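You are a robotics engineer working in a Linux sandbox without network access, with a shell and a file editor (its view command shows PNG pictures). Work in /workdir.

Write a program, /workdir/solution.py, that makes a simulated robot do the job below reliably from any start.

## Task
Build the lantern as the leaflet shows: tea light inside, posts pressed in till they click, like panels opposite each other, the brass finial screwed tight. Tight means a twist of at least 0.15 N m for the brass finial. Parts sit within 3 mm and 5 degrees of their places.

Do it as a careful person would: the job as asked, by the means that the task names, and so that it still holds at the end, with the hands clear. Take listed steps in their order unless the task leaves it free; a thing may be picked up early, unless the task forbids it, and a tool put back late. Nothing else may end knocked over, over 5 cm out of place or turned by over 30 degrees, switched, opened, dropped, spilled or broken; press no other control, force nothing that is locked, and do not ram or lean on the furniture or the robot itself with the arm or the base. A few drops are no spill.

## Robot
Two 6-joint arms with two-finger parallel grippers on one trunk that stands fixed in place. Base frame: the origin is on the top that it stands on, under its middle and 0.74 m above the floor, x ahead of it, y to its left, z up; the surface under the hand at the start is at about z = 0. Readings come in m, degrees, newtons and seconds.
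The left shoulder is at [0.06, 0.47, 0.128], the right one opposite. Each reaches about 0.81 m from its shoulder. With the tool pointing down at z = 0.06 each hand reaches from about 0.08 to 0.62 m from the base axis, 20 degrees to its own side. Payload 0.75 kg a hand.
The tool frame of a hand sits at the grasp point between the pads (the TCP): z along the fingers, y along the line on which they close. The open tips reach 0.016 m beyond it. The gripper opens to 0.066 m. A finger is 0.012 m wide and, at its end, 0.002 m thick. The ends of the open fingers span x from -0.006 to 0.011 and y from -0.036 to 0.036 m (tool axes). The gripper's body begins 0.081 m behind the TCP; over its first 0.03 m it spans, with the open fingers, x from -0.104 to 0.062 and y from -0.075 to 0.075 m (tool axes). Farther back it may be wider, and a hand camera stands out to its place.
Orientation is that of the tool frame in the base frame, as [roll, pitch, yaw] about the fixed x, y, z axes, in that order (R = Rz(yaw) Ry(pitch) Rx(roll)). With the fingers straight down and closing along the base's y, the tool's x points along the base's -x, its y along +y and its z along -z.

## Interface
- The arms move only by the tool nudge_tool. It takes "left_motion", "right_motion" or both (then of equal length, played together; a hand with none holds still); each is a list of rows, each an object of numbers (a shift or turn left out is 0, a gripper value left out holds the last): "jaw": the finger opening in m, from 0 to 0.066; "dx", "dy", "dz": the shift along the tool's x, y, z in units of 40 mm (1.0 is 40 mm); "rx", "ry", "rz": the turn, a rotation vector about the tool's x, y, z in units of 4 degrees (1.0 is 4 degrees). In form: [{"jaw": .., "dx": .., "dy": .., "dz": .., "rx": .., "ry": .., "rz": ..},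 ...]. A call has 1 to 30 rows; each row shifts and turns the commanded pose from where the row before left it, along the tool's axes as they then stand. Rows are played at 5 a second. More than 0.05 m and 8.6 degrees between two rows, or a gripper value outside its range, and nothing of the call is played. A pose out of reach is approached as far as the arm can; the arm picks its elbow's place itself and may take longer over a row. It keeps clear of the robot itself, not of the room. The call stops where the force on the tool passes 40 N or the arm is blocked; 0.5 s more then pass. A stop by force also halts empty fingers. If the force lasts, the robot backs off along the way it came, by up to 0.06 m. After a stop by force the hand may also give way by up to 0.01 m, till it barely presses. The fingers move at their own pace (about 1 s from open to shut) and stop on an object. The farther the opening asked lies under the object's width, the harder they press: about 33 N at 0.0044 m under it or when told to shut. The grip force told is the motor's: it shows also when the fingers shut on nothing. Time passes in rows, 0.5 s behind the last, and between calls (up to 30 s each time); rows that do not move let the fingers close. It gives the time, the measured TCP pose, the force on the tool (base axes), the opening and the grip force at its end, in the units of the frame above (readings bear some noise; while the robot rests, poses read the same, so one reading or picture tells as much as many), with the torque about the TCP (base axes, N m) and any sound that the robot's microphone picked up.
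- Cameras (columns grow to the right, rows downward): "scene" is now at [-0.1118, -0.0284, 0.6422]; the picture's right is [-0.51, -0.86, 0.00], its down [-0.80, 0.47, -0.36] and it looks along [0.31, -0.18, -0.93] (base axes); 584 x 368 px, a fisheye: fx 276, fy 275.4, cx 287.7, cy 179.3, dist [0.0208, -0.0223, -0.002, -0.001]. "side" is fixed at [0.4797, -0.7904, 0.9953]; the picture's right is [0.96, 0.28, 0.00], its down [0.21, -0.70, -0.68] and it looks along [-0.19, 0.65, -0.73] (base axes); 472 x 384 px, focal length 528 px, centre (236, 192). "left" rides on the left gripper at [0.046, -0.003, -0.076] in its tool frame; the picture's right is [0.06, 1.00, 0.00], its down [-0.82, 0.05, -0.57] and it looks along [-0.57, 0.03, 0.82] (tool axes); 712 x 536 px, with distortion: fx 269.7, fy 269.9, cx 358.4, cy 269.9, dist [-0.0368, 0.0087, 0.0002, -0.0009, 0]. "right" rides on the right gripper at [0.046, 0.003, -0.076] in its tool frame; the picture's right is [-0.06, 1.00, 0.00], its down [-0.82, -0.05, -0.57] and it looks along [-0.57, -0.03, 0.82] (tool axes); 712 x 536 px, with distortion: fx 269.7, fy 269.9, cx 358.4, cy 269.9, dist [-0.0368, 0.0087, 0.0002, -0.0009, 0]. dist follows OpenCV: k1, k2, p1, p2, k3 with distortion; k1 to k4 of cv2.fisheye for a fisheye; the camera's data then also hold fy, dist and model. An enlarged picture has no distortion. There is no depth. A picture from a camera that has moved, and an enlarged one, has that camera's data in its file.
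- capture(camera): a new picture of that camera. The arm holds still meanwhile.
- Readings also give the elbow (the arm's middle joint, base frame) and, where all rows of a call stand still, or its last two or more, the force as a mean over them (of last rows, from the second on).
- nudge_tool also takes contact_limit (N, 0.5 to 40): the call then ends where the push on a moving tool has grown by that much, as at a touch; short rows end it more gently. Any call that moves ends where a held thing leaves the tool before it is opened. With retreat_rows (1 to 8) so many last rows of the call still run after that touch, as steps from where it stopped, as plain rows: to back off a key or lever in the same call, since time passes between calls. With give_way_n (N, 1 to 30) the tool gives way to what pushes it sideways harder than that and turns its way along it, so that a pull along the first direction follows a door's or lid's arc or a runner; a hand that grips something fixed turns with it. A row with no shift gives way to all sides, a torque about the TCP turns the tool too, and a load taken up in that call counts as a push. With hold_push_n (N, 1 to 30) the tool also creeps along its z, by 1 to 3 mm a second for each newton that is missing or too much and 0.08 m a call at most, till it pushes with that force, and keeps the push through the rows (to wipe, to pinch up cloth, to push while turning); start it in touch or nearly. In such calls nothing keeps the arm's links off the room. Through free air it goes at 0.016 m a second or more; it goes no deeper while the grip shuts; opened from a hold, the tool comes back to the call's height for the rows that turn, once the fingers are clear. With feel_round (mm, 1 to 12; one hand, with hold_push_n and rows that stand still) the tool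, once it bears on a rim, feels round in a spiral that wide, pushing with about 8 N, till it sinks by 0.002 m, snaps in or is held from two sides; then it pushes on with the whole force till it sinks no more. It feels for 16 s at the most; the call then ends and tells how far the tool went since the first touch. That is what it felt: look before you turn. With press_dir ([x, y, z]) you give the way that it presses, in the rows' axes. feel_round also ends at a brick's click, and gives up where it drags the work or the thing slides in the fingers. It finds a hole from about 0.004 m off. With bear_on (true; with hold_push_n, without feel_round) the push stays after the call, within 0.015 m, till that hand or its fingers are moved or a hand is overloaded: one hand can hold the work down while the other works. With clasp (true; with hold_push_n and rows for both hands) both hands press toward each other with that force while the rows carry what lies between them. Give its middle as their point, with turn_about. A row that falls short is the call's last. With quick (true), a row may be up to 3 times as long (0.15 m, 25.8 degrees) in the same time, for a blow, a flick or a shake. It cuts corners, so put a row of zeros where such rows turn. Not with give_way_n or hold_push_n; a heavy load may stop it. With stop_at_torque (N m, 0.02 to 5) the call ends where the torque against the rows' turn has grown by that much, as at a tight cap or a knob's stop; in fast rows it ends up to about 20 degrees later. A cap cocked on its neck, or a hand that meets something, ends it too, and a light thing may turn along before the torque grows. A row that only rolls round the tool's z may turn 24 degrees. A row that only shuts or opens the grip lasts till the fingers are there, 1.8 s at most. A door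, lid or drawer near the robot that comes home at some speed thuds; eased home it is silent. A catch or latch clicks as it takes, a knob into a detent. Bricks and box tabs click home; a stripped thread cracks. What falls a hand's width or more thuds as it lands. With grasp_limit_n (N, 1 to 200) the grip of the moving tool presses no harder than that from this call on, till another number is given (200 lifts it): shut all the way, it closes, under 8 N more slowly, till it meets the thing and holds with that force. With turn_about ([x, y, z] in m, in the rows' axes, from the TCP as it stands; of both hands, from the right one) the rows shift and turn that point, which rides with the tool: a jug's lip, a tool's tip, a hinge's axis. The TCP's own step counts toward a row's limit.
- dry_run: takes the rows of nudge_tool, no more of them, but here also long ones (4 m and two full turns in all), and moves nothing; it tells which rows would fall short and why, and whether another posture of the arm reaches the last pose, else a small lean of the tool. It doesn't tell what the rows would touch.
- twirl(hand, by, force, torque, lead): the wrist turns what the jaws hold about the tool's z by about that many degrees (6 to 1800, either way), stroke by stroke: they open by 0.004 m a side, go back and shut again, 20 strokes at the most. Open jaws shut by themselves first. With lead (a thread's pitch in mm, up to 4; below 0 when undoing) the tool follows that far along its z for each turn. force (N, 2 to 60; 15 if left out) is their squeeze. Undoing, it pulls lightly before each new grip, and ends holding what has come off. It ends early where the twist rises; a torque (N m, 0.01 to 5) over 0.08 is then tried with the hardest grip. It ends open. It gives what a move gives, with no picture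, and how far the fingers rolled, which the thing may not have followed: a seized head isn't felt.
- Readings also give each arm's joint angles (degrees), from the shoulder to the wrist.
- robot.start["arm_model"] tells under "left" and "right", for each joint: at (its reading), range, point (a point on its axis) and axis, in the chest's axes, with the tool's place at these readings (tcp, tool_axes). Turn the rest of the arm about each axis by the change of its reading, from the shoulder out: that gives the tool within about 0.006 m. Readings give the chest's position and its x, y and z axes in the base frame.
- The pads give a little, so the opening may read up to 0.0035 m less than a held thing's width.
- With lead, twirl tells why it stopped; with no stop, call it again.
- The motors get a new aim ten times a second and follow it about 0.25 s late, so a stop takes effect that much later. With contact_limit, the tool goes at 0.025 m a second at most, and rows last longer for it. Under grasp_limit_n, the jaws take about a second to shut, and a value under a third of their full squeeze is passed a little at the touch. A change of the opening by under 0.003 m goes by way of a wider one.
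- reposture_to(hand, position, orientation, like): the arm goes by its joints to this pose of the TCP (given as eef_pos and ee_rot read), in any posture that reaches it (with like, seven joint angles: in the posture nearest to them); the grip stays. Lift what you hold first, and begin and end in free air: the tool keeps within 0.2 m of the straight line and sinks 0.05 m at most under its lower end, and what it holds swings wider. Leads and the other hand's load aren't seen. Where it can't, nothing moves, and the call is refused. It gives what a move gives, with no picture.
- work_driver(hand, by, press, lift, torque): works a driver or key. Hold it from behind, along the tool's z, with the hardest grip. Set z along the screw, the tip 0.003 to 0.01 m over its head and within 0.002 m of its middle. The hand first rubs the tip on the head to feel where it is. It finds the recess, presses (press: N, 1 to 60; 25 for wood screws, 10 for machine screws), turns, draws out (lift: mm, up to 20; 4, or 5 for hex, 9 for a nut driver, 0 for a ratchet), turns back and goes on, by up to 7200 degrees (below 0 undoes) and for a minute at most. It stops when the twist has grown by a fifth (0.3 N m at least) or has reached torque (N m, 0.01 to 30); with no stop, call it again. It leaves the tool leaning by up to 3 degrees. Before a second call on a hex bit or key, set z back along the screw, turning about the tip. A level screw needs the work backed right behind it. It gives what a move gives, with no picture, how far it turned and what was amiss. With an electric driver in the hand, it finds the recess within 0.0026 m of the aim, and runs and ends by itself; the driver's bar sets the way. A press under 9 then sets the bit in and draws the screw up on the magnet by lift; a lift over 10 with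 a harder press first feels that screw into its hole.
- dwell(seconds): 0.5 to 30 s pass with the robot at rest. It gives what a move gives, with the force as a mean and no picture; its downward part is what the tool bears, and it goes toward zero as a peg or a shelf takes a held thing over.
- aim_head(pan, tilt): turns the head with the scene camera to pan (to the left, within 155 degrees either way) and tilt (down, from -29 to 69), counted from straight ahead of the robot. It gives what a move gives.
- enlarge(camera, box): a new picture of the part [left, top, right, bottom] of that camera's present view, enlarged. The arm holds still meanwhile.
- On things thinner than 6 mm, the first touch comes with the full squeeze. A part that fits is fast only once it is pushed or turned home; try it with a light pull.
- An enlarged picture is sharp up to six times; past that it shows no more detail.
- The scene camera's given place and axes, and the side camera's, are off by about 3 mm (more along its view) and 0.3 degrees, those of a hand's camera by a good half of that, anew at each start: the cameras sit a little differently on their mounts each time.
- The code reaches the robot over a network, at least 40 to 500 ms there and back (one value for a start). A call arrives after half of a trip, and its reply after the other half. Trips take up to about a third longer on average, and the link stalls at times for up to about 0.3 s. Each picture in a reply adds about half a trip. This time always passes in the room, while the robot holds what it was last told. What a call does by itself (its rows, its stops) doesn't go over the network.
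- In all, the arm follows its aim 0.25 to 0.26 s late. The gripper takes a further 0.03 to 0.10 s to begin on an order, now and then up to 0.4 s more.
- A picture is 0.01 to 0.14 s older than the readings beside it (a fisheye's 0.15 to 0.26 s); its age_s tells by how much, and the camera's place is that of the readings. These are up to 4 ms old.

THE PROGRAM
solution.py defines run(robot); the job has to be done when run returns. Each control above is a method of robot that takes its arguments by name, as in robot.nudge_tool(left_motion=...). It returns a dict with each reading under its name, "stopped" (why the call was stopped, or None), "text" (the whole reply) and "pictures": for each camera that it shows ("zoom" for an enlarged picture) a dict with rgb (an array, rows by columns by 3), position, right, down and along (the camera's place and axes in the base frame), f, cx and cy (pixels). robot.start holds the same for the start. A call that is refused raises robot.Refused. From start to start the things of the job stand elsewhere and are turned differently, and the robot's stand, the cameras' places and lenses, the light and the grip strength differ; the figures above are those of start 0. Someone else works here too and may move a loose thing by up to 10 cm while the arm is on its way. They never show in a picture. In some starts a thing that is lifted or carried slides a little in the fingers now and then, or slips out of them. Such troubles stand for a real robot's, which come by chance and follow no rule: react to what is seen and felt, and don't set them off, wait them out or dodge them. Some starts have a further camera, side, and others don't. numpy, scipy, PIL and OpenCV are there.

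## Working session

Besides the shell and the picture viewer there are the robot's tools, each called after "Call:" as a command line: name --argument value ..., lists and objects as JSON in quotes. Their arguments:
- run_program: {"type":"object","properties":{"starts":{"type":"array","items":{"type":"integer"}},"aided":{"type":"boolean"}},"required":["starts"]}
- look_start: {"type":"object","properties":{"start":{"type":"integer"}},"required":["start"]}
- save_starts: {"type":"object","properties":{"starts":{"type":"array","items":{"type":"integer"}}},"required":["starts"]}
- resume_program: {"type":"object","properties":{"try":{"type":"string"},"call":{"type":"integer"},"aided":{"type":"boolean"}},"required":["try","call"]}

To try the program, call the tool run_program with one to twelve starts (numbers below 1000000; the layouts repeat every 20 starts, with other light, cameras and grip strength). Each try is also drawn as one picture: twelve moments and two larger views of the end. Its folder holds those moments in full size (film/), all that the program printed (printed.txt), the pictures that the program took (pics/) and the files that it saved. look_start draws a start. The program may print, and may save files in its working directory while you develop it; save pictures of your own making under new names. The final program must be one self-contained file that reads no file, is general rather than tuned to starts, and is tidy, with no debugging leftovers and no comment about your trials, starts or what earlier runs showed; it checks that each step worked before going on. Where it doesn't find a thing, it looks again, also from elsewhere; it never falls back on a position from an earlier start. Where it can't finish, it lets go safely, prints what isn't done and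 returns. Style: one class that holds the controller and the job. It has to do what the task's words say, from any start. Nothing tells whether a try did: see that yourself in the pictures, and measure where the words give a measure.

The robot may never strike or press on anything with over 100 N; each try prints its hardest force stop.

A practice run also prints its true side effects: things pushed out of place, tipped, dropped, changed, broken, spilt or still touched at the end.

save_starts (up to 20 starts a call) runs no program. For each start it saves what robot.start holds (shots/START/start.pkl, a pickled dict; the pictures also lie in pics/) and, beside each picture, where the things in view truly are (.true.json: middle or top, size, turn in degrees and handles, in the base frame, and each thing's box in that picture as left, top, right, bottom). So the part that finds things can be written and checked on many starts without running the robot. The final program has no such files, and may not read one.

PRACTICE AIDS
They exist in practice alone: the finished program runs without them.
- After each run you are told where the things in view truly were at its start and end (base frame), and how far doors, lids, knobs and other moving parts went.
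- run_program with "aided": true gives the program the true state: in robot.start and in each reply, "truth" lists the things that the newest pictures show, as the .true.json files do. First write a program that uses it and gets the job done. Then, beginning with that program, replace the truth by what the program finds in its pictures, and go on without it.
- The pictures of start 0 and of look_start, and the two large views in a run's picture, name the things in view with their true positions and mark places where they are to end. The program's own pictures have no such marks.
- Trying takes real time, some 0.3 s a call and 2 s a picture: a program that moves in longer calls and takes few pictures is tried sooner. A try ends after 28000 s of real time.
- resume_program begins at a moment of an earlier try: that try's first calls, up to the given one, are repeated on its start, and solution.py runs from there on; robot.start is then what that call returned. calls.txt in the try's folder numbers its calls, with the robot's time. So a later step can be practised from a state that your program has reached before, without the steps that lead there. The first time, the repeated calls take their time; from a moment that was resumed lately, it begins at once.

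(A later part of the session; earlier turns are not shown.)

```bash
cd /workdir; cp solution.py dev/final_v3.py; cp -r src dev/src_bak_1725; ls runs/042_start902 runs/042_start902/film; tail -3 runs/042_start902/calls.txt | cut -c1-200; grep -ciE "thud|crack|left the tool|slip" runs/042_*/calls.txt | tr '\n' ' '; python3 - <<'EOF'
import glob
from PIL import Image, ImageDraw
ds=sorted(glob.glob('/workdir/runs/042_*')); W,H=330,230
sheet=Image.new('RGB',(W*4,H*3))
for i,d in enumerate(ds):
    fs=sorted(f for f in glob.glob(d+'/film/*') if f.split('/')[-1][:2].isdigit()); im=Image.open(fs[-1]).convert('RGB'); w,h=im.size
    im=im.crop((int(w*.27),int(h*.1),int(w*.73),int(h*.62))).resize((W,H),Image.LANCZOS); ImageDraw.Draw(im).text((3,3),d[-3:],fill='red'); sheet.paste(im,(i%4*W,i//4*H))
sheet.save('/workdir/out/ends_042.png')
EOF
```

```text
runs/042_start902:
calls.txt
film
film.png
pics
printed.txt
solution.py

runs/042_start902/film:
00_0s.png
01_36s.png
02_80s.png
03_120s.png
04_173s.png
05_239s.png
06_375s.png
07_520s.png
08_679s.png
09_795s.png
10_935s.png
11_1047s.png
657 1039.3 s nudge_tool
658 1045.6 s nudge_tool
659 1046.9 s nudge_tool
runs/042_start900/calls.txt:0 runs/042_start901/calls.txt:0 runs/042_start902/calls.txt:0 runs/042_start903/calls.txt:0 runs/042_start904/calls.txt:0 runs/042_start905/calls.txt:0 runs/042_start906/calls.txt:0 runs/042_start907/calls.txt:0 runs/042_start908/calls.txt:0 runs/042_start909/calls.txt:0 runs/042_start910/calls.txt:0 runs/042_start911/calls.txt:0 
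```

View /workdir/out/ends_042.png

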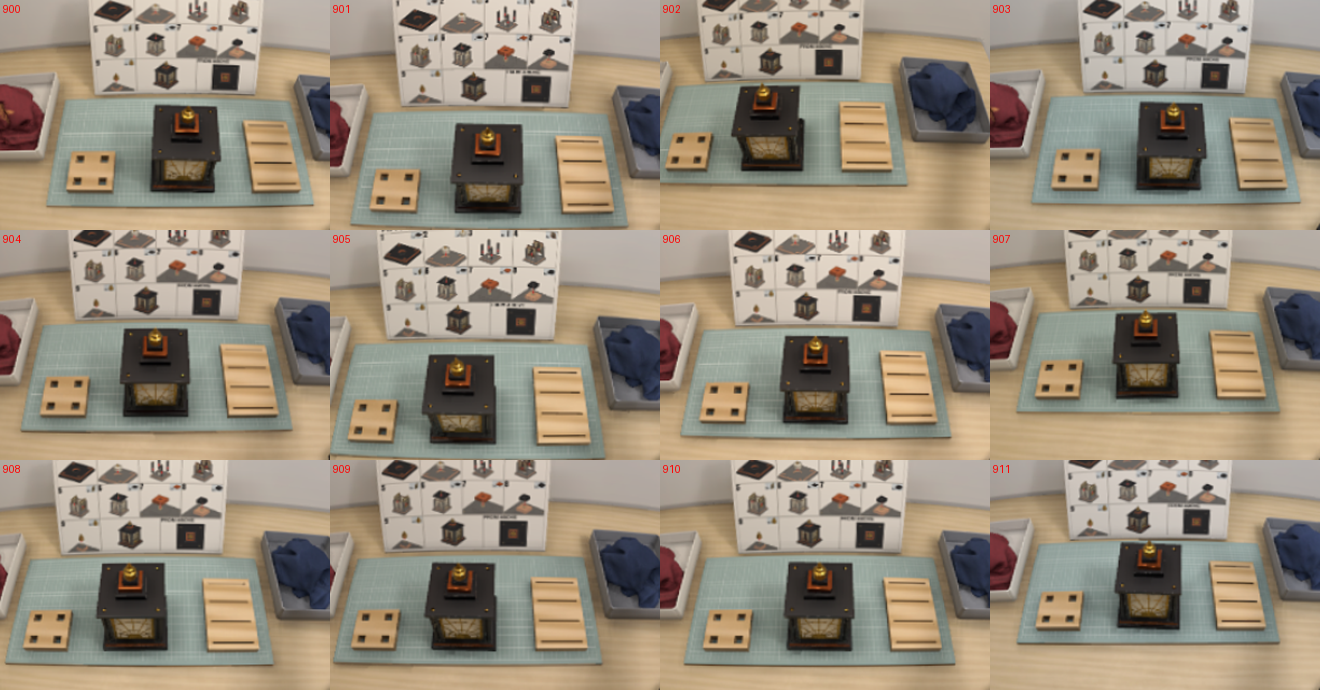

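Call:
run_program --starts '[912,913,914,915,916,917,918,919,925,927,931,935]'

```text
start 912: the program ran to its end; ended at 979 s after 561 calls; force stops 0; side effects: none; picture: runs/043_start912/film.png
truly, at the start (base frame, m): battery tea light middle [0.098, 0.114, 0.024], turned -135.0 degrees; copper tree panel middle [0.158, -0.15, 0.061], turned -90.0 degrees; gold sunburst panel middle [0.21, -0.15, 0.061], turned -90.0 degrees; copper tree panel middle [0.262, -0.15, 0.061], turned -90.0 degrees; gold sunburst panel middle [0.314, -0.15, 0.061], turned -90.0 degrees; lantern roof middle [0.337, 0.277, 0.038], turned -87.0 degrees; copper roof step middle [0.113, -0.173, 0.015], turned -53.0 degrees; black roof step middle [0.138, 0.348, 0.015], turned -118.0 degrees; grooved post middle [0.165, 0.225, 0.071], turned -90.0 degrees; grooved post middle [0.22, 0.225, 0.071], turned -90.0 degrees; grooved post middle [0.165, 0.28, 0.071], turned -90.0 degrees; grooved post middle [0.22, 0.28, 0.071], turned -90.0 degrees; brass finial middle [0.174, 0.187, 0.027], turned -10.0 degrees; lantern project board middle [0.265, 0.055, 0.015], turned -90.0 degrees; lantern leaflet middle [0.529, 0.077, 0.133], turned -91.0 degrees; lantern base middle [0.215, 0.055, 0.02], turned -90.0 degrees
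truly, at the end (base frame, m): battery tea light middle [0.216, 0.054, 0.041], turned -48.0 degrees; copper tree panel middle [0.216, 0.103, 0.083], turned -1.0 degrees; gold sunburst panel middle [0.263, 0.055, 0.083], turned -91.0 degrees; copper tree panel middle [0.215, 0.007, 0.083], turned 180.0 degrees; gold sunburst panel middle [0.167, 0.055, 0.083], turned -91.0 degrees; lantern roof middle [0.215, 0.055, 0.165], turned 179.0 degrees; copper roof step middle [0.215, 0.055, 0.164], turned -1.0 degrees; black roof step middle [0.215, 0.055, 0.176], turned -91.0 degrees; grooved post middle [0.263, 0.103, 0.083], turned 180.0 degrees; grooved post middle [0.167, 0.103, 0.083], turned -90.0 degrees; grooved post middle [0.167, 0.007, 0.083], turned -90.0 degrees; grooved post middle [0.263, 0.007, 0.083], turned -91.0 degrees; brass finial middle [0.215, 0.055, 0.2], turned 147.0 degrees; red t-shirt middle [0.35, 0.479, 0.039]; blue t-shirt middle [0.359, -0.359, 0.038]; white shirt tray middle [0.355, 0.475, 0.025], turned -90.0 degrees
The lantern is built, its posts have clicked, and its finial took 0.25 N m.

start 913: the program ran to its end; ended at 1164 s after 707 calls; force stops 0; side effects: none; picture: runs/043_start913/film.png
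truly, at the start (base frame, m): battery tea light middle [0.176, -0.099, 0.029], turned -177.0 degrees; copper tree panel middle [0.208, -0.2, 0.061], turned -90.0 degrees; gold sunburst panel middle [0.26, -0.2, 0.061], turned -90.0 degrees; copper tree panel middle [0.312, -0.2, 0.061], turned -90.0 degrees; gold sunburst panel middle [0.364, -0.2, 0.061], turned -90.0 degrees; lantern roof middle [0.387, 0.227, 0.038], turned -87.0 degrees; copper roof step middle [0.409, 0.117, 0.015], turned 0.0 degrees; black roof step middle [0.153, -0.01, 0.012], turned -51.0 degrees; grooved post middle [0.215, 0.175, 0.071], turned -90.0 degrees; grooved post middle [0.27, 0.175, 0.071], turned -90.0 degrees; grooved post middle [0.215, 0.23, 0.071], turned -90.0 degrees; grooved post middle [0.27, 0.23, 0.071], turned -90.0 degrees; brass finial middle [0.34, -0.117, 0.027], turned 87.0 degrees; lantern base middle [0.265, 0.005, 0.02], turned -90.0 degrees; lantern project board middle [0.315, 0.005, 0.015], turned -90.0 degrees; lantern leaflet middle [0.575, 0.005, 0.133], turned -90.0 degrees
truly, at the end (base frame, m): battery tea light middle [0.266, 0.001, 0.041], turned -163.0 degrees; copper tree panel middle [0.268, 0.049, 0.083], turned -2.0 degrees; gold sunburst panel middle [0.218, 0.003, 0.083], turned -92.0 degrees; copper tree panel middle [0.265, -0.046, 0.083], turned 178.0 degrees; gold sunburst panel middle [0.314, 0.0, 0.083], turned -92.0 degrees; lantern roof middle [0.267, 0.001, 0.165], turned 178.0 degrees; copper roof step middle [0.266, 0.002, 0.164], turned -93.0 degrees; black roof step middle [0.266, 0.002, 0.176], turned -3.0 degrees; grooved post middle [0.316, 0.048, 0.083], turned 178.0 degrees; grooved post middle [0.22, 0.051,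 0.083], turned -92.0 degrees; grooved post middle [0.313, -0.048, 0.083], turned -92.0 degrees; grooved post middle [0.217, -0.045, 0.083], turned -92.0 degrees; brass finial middle [0.267, 0.001, 0.2], turned -168.0 degrees; blue t-shirt middle [0.409, -0.41, 0.038]; red t-shirt middle [0.4, 0.429, 0.039]; grey shirt tray middle [0.405, -0.415, 0.025], turned -90.0 degrees
The lantern is built, its posts have clicked, and its finial took 0.27 N m.

start 914: the program ran to its end; ended at 1059 s after 574 calls; force stops 0; side effects: none; picture: runs/043_start914/film.png
truly, at the start (base frame, m): battery tea light middle [0.316, -0.054, 0.029], turned 127.0 degrees; copper tree panel middle [0.208, -0.15, 0.061], turned -90.0 degrees; gold sunburst panel middle [0.26, -0.15, 0.061], turned -90.0 degrees; copper tree panel middle [0.312, -0.15, 0.061], turned -90.0 degrees; gold sunburst panel middle [0.364, -0.15, 0.061], turned -90.0 degrees; lantern roof middle [0.387, 0.277, 0.038], turned -87.0 degrees; copper roof step middle [0.082, -0.13, 0.006], turned -33.0 degrees; black roof step middle [0.38, 0.102, 0.015], turned -118.0 degrees; grooved post middle [0.215, 0.225, 0.071], turned -90.0 degrees; grooved post middle [0.27, 0.225, 0.071], turned -90.0 degrees; grooved post middle [0.215, 0.28, 0.071], turned -90.0 degrees; grooved post middle [0.27, 0.28, 0.071], turned -90.0 degrees; brass finial middle [0.427, -0.197, 0.027], turned 3.0 degrees; lantern base middle [0.265, 0.055, 0.02], turned -90.0 degrees; lantern project board middle [0.315, 0.055, 0.015], turned -90.0 degrees; blue t-shirt middle [0.409, -0.36, 0.038]
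truly, at the end (base frame, m): battery tea light middle [0.265, 0.054, 0.041], turned 126.0 degrees; copper tree panel middle [0.265, 0.103, 0.083], turned 0.0 degrees; gold sunburst panel middle [0.312, 0.054, 0.083], turned -91.0 degrees; copper tree panel middle [0.264, 0.007, 0.083], turned 180.0 degrees; gold sunburst panel middle [0.216, 0.055, 0.083], turned -91.0 degrees; lantern roof middle [0.264, 0.054, 0.165], turned 179.0 degrees; copper roof step middle [0.265, 0.054, 0.164], turned -1.0 degrees; black roof step middle [0.264, 0.055, 0.176], turned -91.0 degrees; grooved post middle [0.216, 0.007, 0.083], turned -180.0 degrees; grooved post middle [0.216, 0.103, 0.083], turned -180.0 degrees; grooved post middle [0.312, 0.007, 0.083], turned 180.0 degrees; grooved post middle [0.312, 0.103, 0.083], turned -91.0 degrees; brass finial middle [0.264, 0.054, 0.2], turned -84.0 degrees; red t-shirt middle [0.4, 0.479, 0.039]; blue t-shirt middle [0.409, -0.36, 0.038]; white shirt tray middle [0.405, 0.475, 0.025], turned -90.0 degrees
The lantern is built, its posts have clicked, and its finial took 0.23 N m.

start 915: the program ran to its end; ended at 945 s after 581 calls; force stops 0; side effects: none; picture: runs/043_start915/film.png
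truly, at the start (base frame, m): battery tea light middle [0.161, 0.231, 0.02], turned -85.0 degrees; copper tree panel middle [0.258, -0.2, 0.061], turned -90.0 degrees; gold sunburst panel middle [0.31, -0.2, 0.061], turned -90.0 degrees; copper tree panel middle [0.362, -0.2, 0.061], turned -90.0 degrees; gold sunburst panel middle [0.414, -0.2, 0.061], turned -90.0 degrees; lantern roof middle [0.437, 0.227, 0.038], turned -87.0 degrees; copper roof step middle [0.478, 0.007, 0.015], turned 151.0 degrees; black roof step middle [0.34, 0.269, 0.015], turned -170.0 degrees; grooved post middle [0.265, 0.175, 0.071], turned -90.0 degrees; grooved post middle [0.32, 0.175, 0.071], turned -90.0 degrees; grooved post middle [0.265, 0.23, 0.071], turned -90.0 degrees; grooved post middle [0.32, 0.23, 0.071], turned -90.0 degrees; brass finial middle [0.238, 0.12, 0.027], turned 160.0 degrees; lantern base middle [0.315, 0.005, 0.02], turned -90.0 degrees; lantern project board middle [0.365, 0.005, 0.015], turned -90.0 degrees; lantern leaflet middle [0.625, 0.005, 0.133], turned -90.0 degrees
truly, at the end (base frame, m): battery tea light middle [0.315, 0.007, 0.041], turned -54.0 degrees; copper tree panel middle [0.315, 0.054, 0.083], turned 0.0 degrees; gold sunburst panel middle [0.363, 0.007, 0.083], turned -90.0 degrees; copper tree panel middle [0.315, -0.042, 0.083], turned 180.0 degrees; gold sunburst panel middle [0.267, 0.006, 0.083], turned -90.0 degrees; lantern roof middle [0.315, 0.006, 0.165], turned 180.0 degrees; copper roof step middle [0.315, 0.006, 0.164], turned 89.0 degrees; black roof step middle [0.315, 0.006, 0.176], turned 179.0 degrees; grooved post middle [0.363, 0.054, 0.083], turned -180.0 degrees; grooved post middle [0.267, 0.054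, 0.083], turned -90.0 degrees; grooved post middle [0.363, -0.042, 0.083], turned -90.0 degrees; grooved post middle [0.267, -0.042, 0.083], turned -89.0 degrees; brass finial middle [0.315, 0.006, 0.2], turned 85.0 degrees; red t-shirt middle [0.45, 0.429, 0.039]; blue t-shirt middle [0.459, -0.409, 0.038]; grey shirt tray middle [0.455, -0.415, 0.025], turned -90.0 degrees
The lantern is built, its posts have clicked, and its finial took 0.24 N m.

start 916: the program ran to its end; ended at 1063 s after 639 calls; force stops 0; side effects: none; picture: runs/043_start916/film.png
truly, at the start (base frame, m): battery tea light middle [0.218, 0.335, 0.029], turned -122.0 degrees; copper tree panel middle [0.158, -0.15, 0.061], turned -90.0 degrees; gold sunburst panel middle [0.21, -0.15, 0.061], turned -90.0 degrees; copper tree panel middle [0.262, -0.15, 0.061], turned -90.0 degrees; gold sunburst panel middle [0.314, -0.15, 0.061], turned -90.0 degrees; lantern roof middle [0.337, 0.277, 0.038], turned -87.0 degrees; copper roof step middle [0.172, -0.051, 0.015], turned -97.0 degrees; black roof step middle [0.393, 0.157, 0.015], turned -22.0 degrees; grooved post middle [0.165, 0.225, 0.071], turned -90.0 degrees; grooved post middle [0.22, 0.225, 0.071], turned -90.0 degrees; grooved post middle [0.165, 0.28, 0.071], turned -90.0 degrees; grooved post middle [0.22, 0.28, 0.071], turned -90.0 degrees; brass finial middle [0.075, 0.021, 0.009], turned 36.0 degrees; lantern project board middle [0.265, 0.055, 0.015], turned -90.0 degrees; lantern base middle [0.215, 0.055, 0.02], turned -90.0 degrees; lantern leaflet middle [0.525, 0.055, 0.133], turned -90.0 degrees
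truly, at the end (base frame, m): battery tea light middle [0.216, 0.054, 0.041], turned -75.0 degrees; copper tree panel middle [0.215, 0.103, 0.083], turned -1.0 degrees; gold sunburst panel middle [0.263, 0.055, 0.083], turned -91.0 degrees; copper tree panel middle [0.214, 0.007, 0.083], turned 179.0 degrees; gold sunburst panel middle [0.167, 0.055, 0.083], turned -91.0 degrees; lantern roof middle [0.215, 0.055, 0.165], turned 179.0 degrees; copper roof step middle [0.215, 0.055, 0.164], turned -91.0 degrees; black roof step middle [0.215, 0.055, 0.176], turned -92.0 degrees; grooved post middle [0.263, 0.103, 0.083], turned 180.0 degrees; grooved post middle [0.167, 0.103, 0.083], turned -91.0 degrees; grooved post middle [0.167, 0.007, 0.083], turned -90.0 degrees; grooved post middle [0.263, 0.007, 0.083], turned -91.0 degrees; brass finial middle [0.215, 0.055, 0.2], turned 9.0 degrees; red t-shirt middle [0.35, 0.479, 0.039]; blue t-shirt middle [0.359, -0.36, 0.038]; grey shirt tray middle [0.355, -0.365, 0.025], turned -90.0 degrees
The lantern is built, its posts have clicked, and its finial took 0.21 N m.

start 917: the program ran to its end; ended at 1085 s after 674 calls; force stops 1, the hardest at 40 N; side effects: none; picture: runs/043_start917/film.png
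truly, at the start (base frame, m): battery tea light middle [0.168, 0.154, 0.029], turned 153.0 degrees; copper tree panel middle [0.208, -0.2, 0.061], turned -90.0 degrees; gold sunburst panel middle [0.26, -0.2, 0.061], turned -90.0 degrees; copper tree panel middle [0.312, -0.2, 0.061], turned -90.0 degrees; gold sunburst panel middle [0.364, -0.2, 0.061], turned -90.0 degrees; lantern roof middle [0.387, 0.227, 0.038], turned -87.0 degrees; copper roof step middle [0.272, 0.115, 0.015], turned -153.0 degrees; black roof step middle [0.365, -0.002, 0.015], turned 165.0 degrees; grooved post middle [0.215, 0.175, 0.071], turned -90.0 degrees; grooved post middle [0.27, 0.175, 0.071], turned -90.0 degrees; grooved post middle [0.215, 0.23, 0.071], turned -90.0 degrees; grooved post middle [0.27, 0.23, 0.071], turned -90.0 degrees; brass finial middle [0.356, 0.1, 0.027], turned 0.0 degrees; lantern project board middle [0.315, 0.005, 0.015], turned -90.0 degrees; lantern base middle [0.265, 0.005, 0.02], turned -90.0 degrees; lantern leaflet middle [0.575, 0.005, 0.133], turned -90.0 degrees
truly, at the end (base frame, m): battery tea light middle [0.265, 0.005, 0.041], turned 92.0 degrees; copper tree panel middle [0.265, 0.054, 0.083], turned -1.0 degrees; gold sunburst panel middle [0.312, 0.005, 0.083], turned -91.0 degrees; copper tree panel middle [0.264, -0.042, 0.083], turned 179.0 degrees; gold sunburst panel middle [0.216, 0.006, 0.083], turned -91.0 degrees; lantern roof middle [0.265, 0.006, 0.165], turned 179.0 degrees; copper roof step middle [0.265, 0.006, 0.164], turned -92.0 degrees; black roof step middle [0.265, 0.006, 0.176], turned 88.0 degrees; grooved post middle [0.313, 0.053, 0.083], turned 180.0 degrees; grooved post middle [0.217, 0.054,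 0.083], turned -91.0 degrees; grooved post middle [0.312, -0.042, 0.083], turned -90.0 degrees; grooved post middle [0.216, -0.042, 0.083], turned -90.0 degrees; brass finial middle [0.265, 0.006, 0.2], turned 175.0 degrees; red t-shirt middle [0.4, 0.429, 0.039]; blue t-shirt middle [0.409, -0.41, 0.038]; white shirt tray middle [0.405, 0.425, 0.025], turned -90.0 degrees
The lantern is built, its posts have clicked, and its finial took 0.27 N m.

start 918: the program ran to its end; ended at 534 s after 331 calls; force stops 0; side effects: none; picture: runs/043_start918/film.png
truly, at the start (base frame, m): battery tea light middle [0.05, 0.203, 0.025], turned 64.0 degrees; copper tree panel middle [0.108, -0.25, 0.061], turned -90.0 degrees; gold sunburst panel middle [0.16, -0.25, 0.061], turned -90.0 degrees; copper tree panel middle [0.212, -0.25, 0.061], turned -90.0 degrees; gold sunburst panel middle [0.264, -0.25, 0.061], turned -90.0 degrees; lantern roof middle [0.287, 0.177, 0.038], turned -87.0 degrees; copper roof step middle [0.319, -0.183, 0.015], turned 64.0 degrees; black roof step middle [0.031, -0.131, 0.006], turned -49.0 degrees; grooved post middle [0.115, 0.125, 0.071], turned -90.0 degrees; grooved post middle [0.17, 0.125, 0.071], turned -90.0 degrees; grooved post middle [0.115, 0.18, 0.071], turned -90.0 degrees; grooved post middle [0.17, 0.18, 0.071], turned -90.0 degrees; brass finial middle [0.152, -0.165, 0.027], turned -94.0 degrees; lantern leaflet middle [0.481, -0.035, 0.133], turned -90.0 degrees; lantern project board middle [0.215, -0.045, 0.015], turned -90.0 degrees; lantern base middle [0.165, -0.045, 0.02], turned -90.0 degrees
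truly, at the end (base frame, m): battery tea light middle [0.165, -0.047, 0.041], turned 135.0 degrees; copper tree panel middle [0.108, -0.25, 0.061], turned -90.0 degrees; gold sunburst panel middle [0.16, -0.25, 0.061], turned -90.0 degrees; copper tree panel middle [0.212, -0.25, 0.061], turned -90.0 degrees; gold sunburst panel middle [0.264, -0.25, 0.061], turned -90.0 degrees; lantern roof middle [0.287, 0.177, 0.038], turned -87.0 degrees; copper roof step middle [0.319, -0.183, 0.015], turned 64.0 degrees; black roof step middle [-0.016, -0.157, 0.006], turned -48.0 degrees; grooved post middle [0.213, -0.094, 0.083], turned -89.0 degrees; grooved post middle [0.117, -0.094, 0.083], turned -90.0 degrees; grooved post middle [0.213, 0.002, 0.083], turned 180.0 degrees; grooved post middle [0.116, 0.0, 0.039], turned -154.0 degrees; brass finial middle [-0.014, 0.153, 0.018], turned -128.0 degrees; blue t-shirt middle [0.309, -0.459, 0.038]; red t-shirt middle [0.3, 0.379, 0.039]; grey shirt tray middle [0.305, -0.465, 0.025], turned -90.0 degrees
Stopped: the post can't be gripped.
Not done: fitting the post, fitting the tree panel, fitting the tree panel, fitting the sunburst panel, fitting the sunburst panel, fitting the roof, fitting the copper step, fitting the black step, fitting the finial, clicking every post home, tightening the finial.

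start 919: the program ran to its end; ended at 975 s after 592 calls; force stops 0; side effects: none; picture: runs/043_start919/film.png
truly, at the start (base frame, m): battery tea light middle [0.257, -0.065, 0.029], turned -89.0 degrees; copper tree panel middle [0.208, -0.15, 0.061], turned -90.0 degrees; gold sunburst panel middle [0.26, -0.15, 0.061], turned -90.0 degrees; copper tree panel middle [0.312, -0.15, 0.061], turned -90.0 degrees; gold sunburst panel middle [0.364, -0.15, 0.061], turned -90.0 degrees; lantern roof middle [0.387, 0.277, 0.038], turned -87.0 degrees; copper roof step middle [0.405, 0.108, 0.015], turned -30.0 degrees; black roof step middle [0.405, -0.135, 0.015], turned -100.0 degrees; grooved post middle [0.215, 0.225, 0.071], turned -90.0 degrees; grooved post middle [0.27, 0.225, 0.071], turned -90.0 degrees; grooved post middle [0.215, 0.28, 0.071], turned -90.0 degrees; grooved post middle [0.27, 0.28, 0.071], turned -90.0 degrees; brass finial middle [0.197, -0.221, 0.027], turned 101.0 degrees; lantern base middle [0.265, 0.055, 0.02], turned -90.0 degrees; lantern project board middle [0.315, 0.055, 0.015], turned -90.0 degrees; lantern leaflet middle [0.575, 0.055, 0.133], turned -90.0 degrees
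truly, at the end (base frame, m): battery tea light middle [0.265, 0.054, 0.041], turned -88.0 degrees; copper tree panel middle [0.265, 0.102, 0.083], turned -1.0 degrees; gold sunburst panel middle [0.313, 0.054, 0.083], turned -91.0 degrees; copper tree panel middle [0.264, 0.007, 0.083], turned 179.0 degrees; gold sunburst panel middle [0.217, 0.055, 0.083], turned -91.0 degrees; lantern roof middle [0.265, 0.055, 0.165], turned -91.0 degrees; copper roof step middle [0.264, 0.055, 0.164], turned -1.0 degrees; black roof step middle [0.265, 0.055, 0.176], turned 176.0 degrees; grooved post middle [0.313, 0.102, 0.083], turned 180.0 degrees; grooved post middle [0.217, 0.103, 0.083], turned -90.0 degrees; grooved post middle [0.312, 0.006, 0.083], turned -91.0 degrees; grooved post middle [0.216, 0.007, 0.083], turned -90.0 degrees; brass finial middle [0.265, 0.055, 0.2], turned 151.0 degrees; red t-shirt middle [0.4, 0.479, 0.039]; blue t-shirt middle [0.409, -0.36, 0.038]; white shirt tray middle [0.405, 0.475, 0.025], turned -90.0 degrees
The lantern is built, its posts have clicked, and its finial took 0.25 N m.

start 925: the program ran to its end; ended at 1059 s after 638 calls; force stops 0; side effects: none; picture: runs/043_start925/film.png
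truly, at the start (base frame, m): battery tea light middle [0.179, 0.159, 0.029], turned -71.0 degrees; copper tree panel middle [0.158, -0.15, 0.061], turned -90.0 degrees; gold sunburst panel middle [0.21, -0.15, 0.061], turned -90.0 degrees; copper tree panel middle [0.262, -0.15, 0.061], turned -90.0 degrees; gold sunburst panel middle [0.314, -0.15, 0.061], turned -90.0 degrees; lantern roof middle [0.337, 0.277, 0.038], turned -87.0 degrees; copper roof step middle [0.346, -0.062, 0.015], turned 165.0 degrees; black roof step middle [0.394, 0.006, 0.015], turned 160.0 degrees; grooved post middle [0.165, 0.225, 0.071], turned -90.0 degrees; grooved post middle [0.22, 0.225, 0.071], turned -90.0 degrees; grooved post middle [0.165, 0.28, 0.071], turned -90.0 degrees; grooved post middle [0.22, 0.28, 0.071], turned -90.0 degrees; brass finial middle [0.205, -0.234, 0.027], turned -147.0 degrees; lantern base middle [0.215, 0.055, 0.02], turned -90.0 degrees; lantern project board middle [0.265, 0.055, 0.015], turned -90.0 degrees; lantern leaflet middle [0.525, 0.055, 0.133], turned -90.0 degrees
truly, at the end (base frame, m): battery tea light middle [0.216, 0.057, 0.041], turned -87.0 degrees; copper tree panel middle [0.216, 0.104, 0.083], turned -1.0 degrees; gold sunburst panel middle [0.263, 0.055, 0.083], turned -91.0 degrees; copper tree panel middle [0.215, 0.008, 0.083], turned 179.0 degrees; gold sunburst panel middle [0.167, 0.057, 0.083], turned -91.0 degrees; lantern roof middle [0.215, 0.056, 0.165], turned -91.0 degrees; copper roof step middle [0.216, 0.056, 0.164], turned 179.0 degrees; black roof step middle [0.215, 0.055, 0.176], turned 178.0 degrees; grooved post middle [0.264, 0.103, 0.083], turned 179.0 degrees; grooved post middle [0.168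, 0.104, 0.083], turned -90.0 degrees; grooved post middle [0.167, 0.008, 0.083], turned -91.0 degrees; grooved post middle [0.263, 0.007, 0.083], turned -91.0 degrees; brass finial middle [0.215, 0.056, 0.2], turned 95.0 degrees; red t-shirt middle [0.35, 0.479, 0.039]; blue t-shirt middle [0.359, -0.36, 0.038]; white shirt tray middle [0.355, 0.475, 0.025], turned -90.0 degrees
The lantern is built, its posts have clicked, and its finial took 0.23 N m.

start 927: the program ran to its end; ended at 1289 s after 677 calls; force stops 0; side effects: none; picture: runs/043_start927/film.png
truly, at the start (base frame, m): battery tea light middle [0.336, 0.116, 0.029], turned -64.0 degrees; copper tree panel middle [0.258, -0.2, 0.061], turned -90.0 degrees; gold sunburst panel middle [0.31, -0.2, 0.061], turned -90.0 degrees; copper tree panel middle [0.362, -0.2, 0.061], turned -90.0 degrees; gold sunburst panel middle [0.414, -0.2, 0.061], turned -90.0 degrees; lantern roof middle [0.437, 0.227, 0.038], turned -87.0 degrees; copper roof step middle [0.2, -0.097, 0.012], turned -68.0 degrees; black roof step middle [0.235, 0.107, 0.015], turned 38.0 degrees; grooved post middle [0.265, 0.175, 0.071], turned -90.0 degrees; grooved post middle [0.32, 0.175, 0.071], turned -90.0 degrees; grooved post middle [0.265, 0.23, 0.071], turned -90.0 degrees; grooved post middle [0.32, 0.23, 0.071], turned -90.0 degrees; brass finial middle [0.177, -0.157, 0.009], turned 98.0 degrees; lantern base middle [0.315, 0.005, 0.02], turned -90.0 degrees; lantern project board middle [0.365, 0.005, 0.015], turned -90.0 degrees; lantern leaflet middle [0.625, 0.005, 0.133], turned -90.0 degrees
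truly, at the end (base frame, m): battery tea light middle [0.315, 0.007, 0.041], turned -78.0 degrees; copper tree panel middle [0.315, 0.054, 0.083], turned 0.0 degrees; gold sunburst panel middle [0.363, 0.006, 0.083], turned -90.0 degrees; copper tree panel middle [0.315, -0.042, 0.083], turned -180.0 degrees; gold sunburst panel middle [0.267, 0.006, 0.083], turned -90.0 degrees; lantern roof middle [0.315, 0.006, 0.165], turned 180.0 degrees; copper roof step middle [0.316, 0.006, 0.164], turned 0.0 degrees; black roof step middle [0.316, 0.006, 0.176], turned 0.0 degrees; grooved post middle [0.363, 0.054, 0.083], turned -180.0 degrees; grooved post middle [0.267, 0.054, 0.083], turned -90.0 degrees; grooved post middle [0.364, -0.042, 0.083], turned -89.0 degrees; grooved post middle [0.268, -0.042, 0.083], turned -89.0 degrees; brass finial middle [0.315, 0.006, 0.2], turned 86.0 degrees; blue t-shirt middle [0.459, -0.409, 0.038]; red t-shirt middle [0.45, 0.429, 0.039]; grey shirt tray middle [0.455, -0.415, 0.025], turned -90.0 degrees
The lantern is built, its posts have clicked, and its finial took 0.23 N m.

start 931: the program ran to its end; ended at 1261 s after 657 calls; force stops 0; side effects: none; picture: runs/043_start931/film.png
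truly, at the start (base frame, m): battery tea light middle [0.359, -0.111, 0.029], turned 45.0 degrees; copper tree panel middle [0.258, -0.2, 0.061], turned -90.0 degrees; gold sunburst panel middle [0.31, -0.2, 0.061], turned -90.0 degrees; copper tree panel middle [0.362, -0.2, 0.061], turned -90.0 degrees; gold sunburst panel middle [0.414, -0.2, 0.061], turned -90.0 degrees; lantern roof middle [0.437, 0.227, 0.038], turned -87.0 degrees; copper roof step middle [0.418, -0.043, 0.015], turned -94.0 degrees; black roof step middle [0.466, -0.202, 0.015], turned -153.0 degrees; grooved post middle [0.265, 0.175, 0.071], turned -90.0 degrees; grooved post middle [0.32, 0.175, 0.071], turned -90.0 degrees; grooved post middle [0.265, 0.23, 0.071], turned -90.0 degrees; grooved post middle [0.32, 0.23, 0.071], turned -90.0 degrees; brass finial middle [0.098, -0.186, 0.018], turned -168.0 degrees; lantern base middle [0.315, 0.005, 0.02], turned -90.0 degrees; lantern project board middle [0.365, 0.005, 0.015], turned -90.0 degrees; blue t-shirt middle [0.459, -0.41, 0.038]
truly, at the end (base frame, m): battery tea light middle [0.319, -0.002, 0.041], turned 144.0 degrees; copper tree panel middle [0.323, 0.047, 0.083], turned -5.0 degrees; gold sunburst panel middle [0.367, -0.005, 0.083], turned -95.0 degrees; copper tree panel middle [0.315, -0.049, 0.083], turned 175.0 degrees; gold sunburst panel middle [0.272, 0.003, 0.083], turned -95.0 degrees; lantern roof middle [0.319, -0.001, 0.165], turned 175.0 degrees; copper roof step middle [0.319, -0.002, 0.164], turned -5.0 degrees; black roof step middle [0.319, -0.002, 0.176], turned -96.0 degrees; grooved post middle [0.268, -0.045, 0.083], turned 176.0 degrees; grooved post middle [0.275, 0.05, 0.083], turned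 175.0 degrees; grooved post middle [0.363, -0.053, 0.083], turned 176.0 degrees; grooved post middle [0.371, 0.043, 0.083], turned -95.0 degrees; brass finial middle [0.319, -0.001, 0.2], turned 53.0 degrees; red t-shirt middle [0.45, 0.429, 0.039]; blue t-shirt middle [0.459, -0.41, 0.038]; white shirt tray middle [0.455, 0.425, 0.025], turned -90.0 degrees
The lantern is built, its posts have clicked, and its finial took 0.24 N m.

start 935: the program ran to its end; ended at 1291 s after 689 calls; force stops 0; side effects: none; picture: runs/043_start935/film.png
truly, at the start (base frame, m): battery tea light middle [0.161, 0.231, 0.02], turned -85.0 degrees; copper tree panel middle [0.258, -0.2, 0.061], turned -90.0 degrees; gold sunburst panel middle [0.31, -0.2, 0.061], turned -90.0 degrees; copper tree panel middle [0.362, -0.2, 0.061], turned -90.0 degrees; gold sunburst panel middle [0.414, -0.2, 0.061], turned -90.0 degrees; lantern roof middle [0.437, 0.227, 0.038], turned -87.0 degrees; copper roof step middle [0.478, 0.007, 0.015], turned 151.0 degrees; black roof step middle [0.34, 0.269, 0.015], turned -170.0 degrees; grooved post middle [0.265, 0.175, 0.071], turned -90.0 degrees; grooved post middle [0.32, 0.175, 0.071], turned -90.0 degrees; grooved post middle [0.265, 0.23, 0.071], turned -90.0 degrees; grooved post middle [0.32, 0.23, 0.071], turned -90.0 degrees; brass finial middle [0.238, 0.12, 0.027], turned 159.0 degrees; lantern base middle [0.315, 0.005, 0.02], turned -90.0 degrees; lantern project board middle [0.365, 0.005, 0.015], turned -90.0 degrees; red t-shirt middle [0.45, 0.429, 0.039]
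truly, at the end (base frame, m): battery tea light middle [0.317, 0.01, 0.041], turned -50.0 degrees; copper tree panel middle [0.315, 0.057, 0.083], turned 1.0 degrees; gold sunburst panel middle [0.364, 0.01, 0.083], turned -88.0 degrees; copper tree panel middle [0.318, -0.039, 0.083], turned -178.0 degrees; gold sunburst panel middle [0.269, 0.007, 0.083], turned -89.0 degrees; lantern roof middle [0.317, 0.009, 0.165], turned -179.0 degrees; copper roof step middle [0.316, 0.009, 0.164], turned 90.0 degrees; black roof step middle [0.316, 0.009, 0.176], turned -179.0 degrees; grooved post middle [0.363, 0.058, 0.083], turned -178.0 degrees; grooved post middle [0.267, 0.055, 0.083], turned -88.0 degrees; grooved post middle [0.366, -0.038, 0.083], turned -88.0 degrees; grooved post middle [0.27, -0.041, 0.083], turned -88.0 degrees; brass finial middle [0.317, 0.009, 0.2], turned 88.0 degrees; blue t-shirt middle [0.459, -0.41, 0.038]; red t-shirt middle [0.45, 0.429, 0.039]; grey shirt tray middle [0.455, -0.415, 0.025], turned -90.0 degrees
The lantern is built, its posts have clicked, and its finial took 0.28 N m.
```

```bash
cd /workdir; ls runs | tail -15; cmp solution.py dev/final_v3.py && echo same; wc -l solution.py; cat runs/043_start918/printed.txt; ls runs/043_start918 runs/043_start918/film; ls runs/043_start918/pics | wc -l; wc -l runs/043_start918/calls.txt
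```

```text
042_start909
042_start910
042_start911
043_start912
043_start913
043_start914
043_start915
043_start916
043_start917
043_start918
043_start919
043_start925
043_start927
043_start931
043_start935
same
2004 solution.py
Stopped: the post can't be gripped.
Not done: fitting the post, fitting the tree panel, fitting the tree panel, fitting the sunburst panel, fitting the sunburst panel, fitting the roof, fitting the copper step, fitting the black step, fitting the finial, clicking every post home, tightening the finial.
runs/043_start918:
calls.txt
film
film.png
pics
printed.txt
solution.py

runs/043_start918/film:
00_0s.png
01_28s.png
02_67s.png
03_90s.png
04_122s.png
05_156s.png
06_183s.png
07_228s.png
08_288s.png
09_365s.png
10_455s.png
11_534s.png
222
331 runs/043_start918/calls.txt
```

View /workdir/runs/043_start918/film.png

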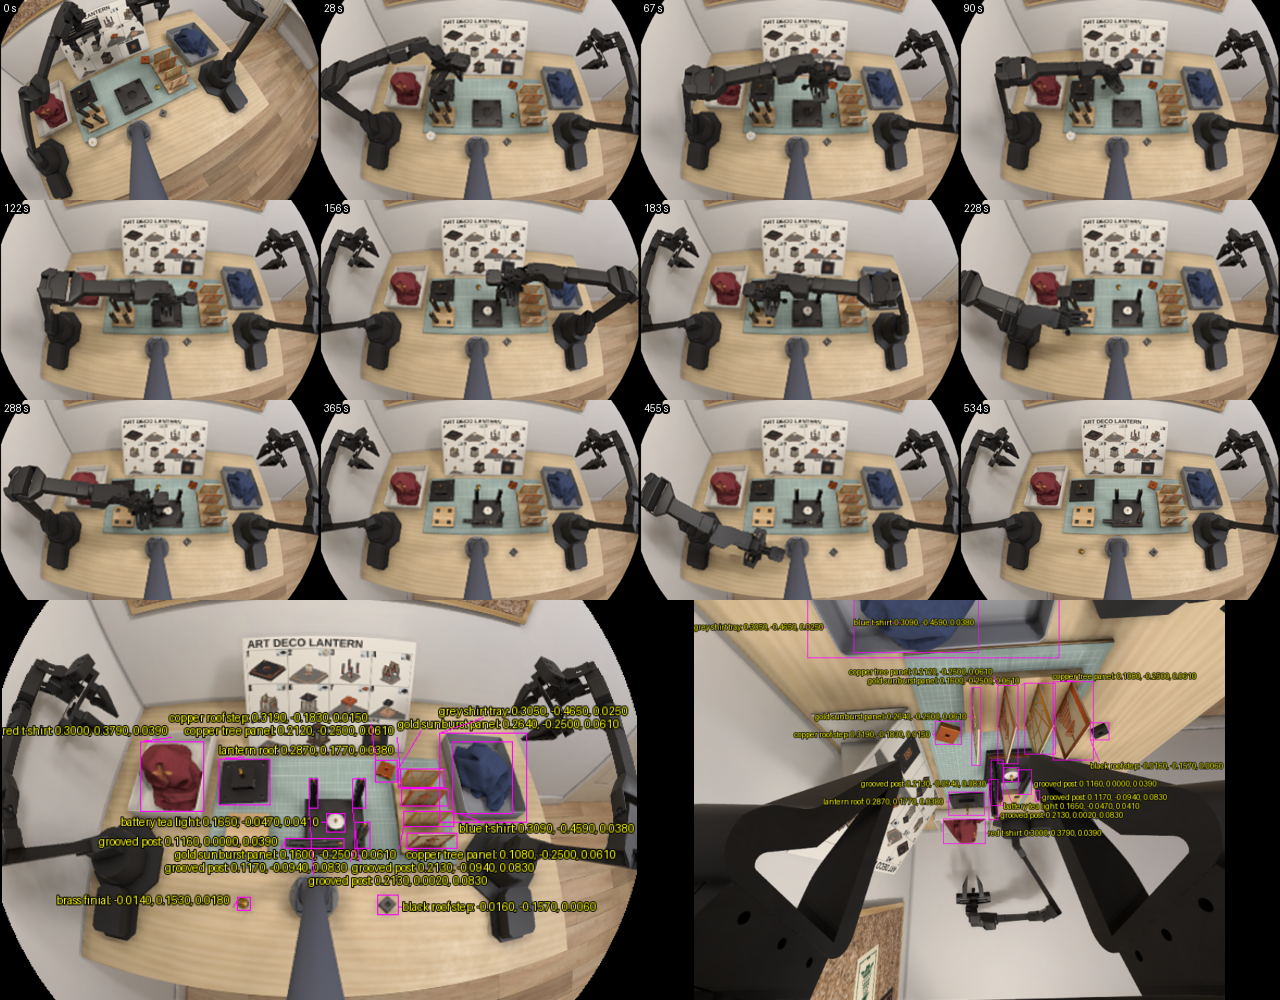

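```bash
cd /workdir; awk '{print substr($0,1,230)}' runs/043_start918/calls.txt | sed -n '185,331p' | cut -c1-200 | head -150; ls runs/043_start918/pics | grep png | tail -50 | tr '\n' ' '
```

```text
185 327.6 s nudge_tool
186 334.9 s nudge_tool
187 339.1 s nudge_tool
188 339.2 s enlarge
189 339.4 s enlarge
190 346.4 s nudge_tool
191 350.4 s nudge_tool
192 350.5 s enlarge
193 350.7 s enlarge
194 357.4 s nudge_tool
195 357.5 s enlarge
196 358.0 s enlarge
197 364.8 s nudge_tool
198 371.7 s nudge_tool
199 373.7 s nudge_tool
200 373.8 s enlarge
201 375.4 s nudge_tool
202 377.2 s nudge_tool
203 378.4 s nudge_tool
204 380.1 s nudge_tool
205 387.0 s nudge_tool
206 389.2 s nudge_tool
207 389.4 s enlarge
208 389.5 s enlarge
209 391.6 s nudge_tool
210 393.4 s nudge_tool
211 395.2 s nudge_tool
212 397.1 s nudge_tool
213 398.7 s nudge_tool
214 399.5 s nudge_tool
215 400.5 s nudge_tool
216 402.7 s nudge_tool
217 402.8 s enlarge
218 403.0 s enlarge
219 403.2 s enlarge
220 405.4 s nudge_tool
221 405.5 s enlarge
222 407.1 s nudge_tool
223 408.9 s nudge_tool
224 410.1 s nudge_tool
225 411.7 s nudge_tool
226 412.9 s nudge_tool
227 413.0 s enlarge
228 413.2 s enlarge
229 415.1 s nudge_tool
230 416.9 s nudge_tool
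231 418.7 s nudge_tool
232 420.3 s nudge_tool
233 421.2 s nudge_tool
234 422.2 s nudge_tool
235 424.4 s nudge_tool
236 424.5 s enlarge
237 424.7 s enlarge
238 424.9 s enlarge
239 426.7 s nudge_tool
240 426.8 s enlarge
241 428.4 s nudge_tool
242 430.2 s nudge_tool
243 431.4 s nudge_tool
244 433.0 s nudge_tool
245 434.2 s nudge_tool
246 434.3 s enlarge
247 434.5 s enlarge
248 436.4 s nudge_tool
249 438.0 s nudge_tool
250 438.9 s nudge_tool
251 439.9 s nudge_tool
252 442.1 s nudge_tool
253 442.2 s enlarge
254 442.4 s enlarge
255 442.8 s enlarge
256 445.0 s nudge_tool
257 445.1 s enlarge
258 446.7 s nudge_tool
259 448.5 s nudge_tool
260 449.7 s nudge_tool
261 451.3 s nudge_tool
262 452.6 s nudge_tool
263 452.6 s enlarge
264 452.8 s enlarge
265 455.0 s nudge_tool
266 456.8 s nudge_tool
267 458.4 s nudge_tool
268 459.2 s nudge_tool
269 460.2 s nudge_tool
270 462.4 s nudge_tool
271 462.5 s enlarge
272 462.7 s enlarge
273 463.0 s enlarge
274 464.7 s nudge_tool
275 464.8 s enlarge
276 466.4 s nudge_tool
277 468.2 s nudge_tool
278 469.2 s nudge_tool
279 470.8 s nudge_tool
280 472.0 s nudge_tool
281 472.1 s enlarge
282 472.3 s enlarge
283 474.5 s nudge_tool
284 476.3 s nudge_tool
285 477.9 s nudge_tool
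286 478.7 s nudge_tool
287 479.7 s nudge_tool
288 482.0 s nudge_tool
289 482.1 s enlarge
290 482.3 s enlarge
291 482.5 s enlarge
292 484.3 s nudge_tool
293 484.4 s enlarge
294 485.9 s nudge_tool
295 487.7 s nudge_tool
296 488.9 s nudge_tool
297 490.6 s nudge_tool
298 491.8 s nudge_tool
299 491.9 s enlarge
300 492.1 s enlarge
301 494.2 s nudge_tool
302 496.0 s nudge_tool
303 497.6 s nudge_tool
304 498.4 s nudge_tool
305 499.4 s nudge_tool
306 501.6 s nudge_tool
307 501.7 s enlarge
308 501.9 s enlarge
309 502.2 s enlarge
310 503.9 s nudge_tool
311 504.0 s enlarge
312 505.6 s nudge_tool
313 507.4 s nudge_tool
314 509.2 s nudge_tool
315 510.4 s nudge_tool
316 512.0 s nudge_tool
317 513.2 s nudge_tool
318 513.3 s enlarge
319 513.5 s enlarge
320 515.6 s nudge_tool
321 517.5 s nudge_tool
322 519.3 s nudge_tool
323 520.9 s nudge_tool
324 521.7 s nudge_tool
325 522.7 s nudge_tool
326 524.9 s nudge_tool
327 525.0 s enlarge
328 525.2 s enlarge
329 525.5 s enlarge
330 532.5 s nudge_tool
331 534.1 s nudge_tool
213_zoom.png 214_zoom.png 220_zoom.png 221_zoom.png 225_zoom.png 226_zoom.png 228_zoom.png 229_zoom.png 234_zoom.png 242_zoom.png 243_zoom.png 252_zoom.png 253_zoom.png 254_zoom.png 256_zoom.png 263_zoom.png 264_zoom.png 272_zoom.png 273_zoom.png 274_zoom.png 276_zoom.png 283_zoom.png 284_zoom.png 290_zoom.png 291_zoom.png 292_zoom.png 294_zoom.png 300_zoom.png 301_zoom.png 309_zoom.png 310_zoom.png 311_zoom.png 313_zoom.png 319_zoom.png 320_zoom.png 328_zoom.png 329_zoom.png 330_zoom.png 332_zoom.png 338_zoom.png 339_zoom.png 346_zoom.png 347_zoom.png 348_zoom.png 350_zoom.png 358_zoom.png 359_zoom.png 367_zoom.png 368_zoom.png 369_zoom.png 
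```

```bash
cd /workdir; cat runs/043_start917/printed.txt; grep -n -i -E "stop|force" runs/043_start917/calls.txt | cut -c1-260 | head; grep -n "    def " solution.py | awk -F'def ' '{print $1 $2}' | cut -d'(' -f1 | tr -s ' ' | tr '\n' ' '
```

```text
The lantern is built, its posts have clicked, and its finial took 0.27 N m.
89: ahead 368: inside 684: __init__ 701: ask 711: describe_arm 725: read_pose 729: links 737: joints 747: warp 754: tool_at 758: posture 761: tool 764: posture_for 771: lens_frames 774: calibrate 792: nudge 802: reckon_aim 808: rows 819: play 828: follow 842: line 849: glide 852: approach 868: bear_down 880: roll 886: set_jaw 891: fixtures 896: part_solids 900: arm_solids 907: obstacles 911: hand_skin 920: clearance 928: load_skin 932: route 941: room 945: between 949: free 958: lifts 981: travel 995: parking 1000: parked 1003: park 1007: make_room 1014: look 1039: screen 1046: measure 1056: find_board 1084: overview 1087: scene_views 1090: peer 1104: floors 1111: search 1140: find 1163: within_reach 1170: survey 1201: sort_panels 1203: redness 1210: loose_parts 1213: keep_track 1223: opening_for 1226: grips 1243: strain 1265: easiest 1273: plan 1292: site 1300: plan_fitting 1317: free_spots 1334: plan_detour 1355: holding 1359: take 1380: confirm 1402: move_base 1408: measure_hold 1416: fit_with 1426: landmark 1430: measure_lantern 1448: roof_off 1452: side_views 1460: inspect 1471: seat 1475: height 1478: lower 1485: let_go 1492: draw_back 1504: set_down 1520: shift 1530: astray 1533: foot_heights 1539: lift_off 1544: pass_rim 1565: tap_in 1581: slide_down 1589: leanings 1600: tip_on 1606: tool_for 1610: move 1638: slip_in 1644: tool_for 1649: move 1655: dive 1671: stand_up 1688: press_post 1694: press_corner 1719: click_posts 1735: empty_jaw 1741: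 regrip 1749: level 1777: screw_on 1785: run_down 1795: tighten 1807: stroke_left 1810: screw 1826: fetch 1845: spot_over_seat 1860: settle 1878: fit_next 1899: recover 1920: clear_the_way 1929: mend_roof 1948: count_mishap 1953: persist 1965: build 1988: finish 
```

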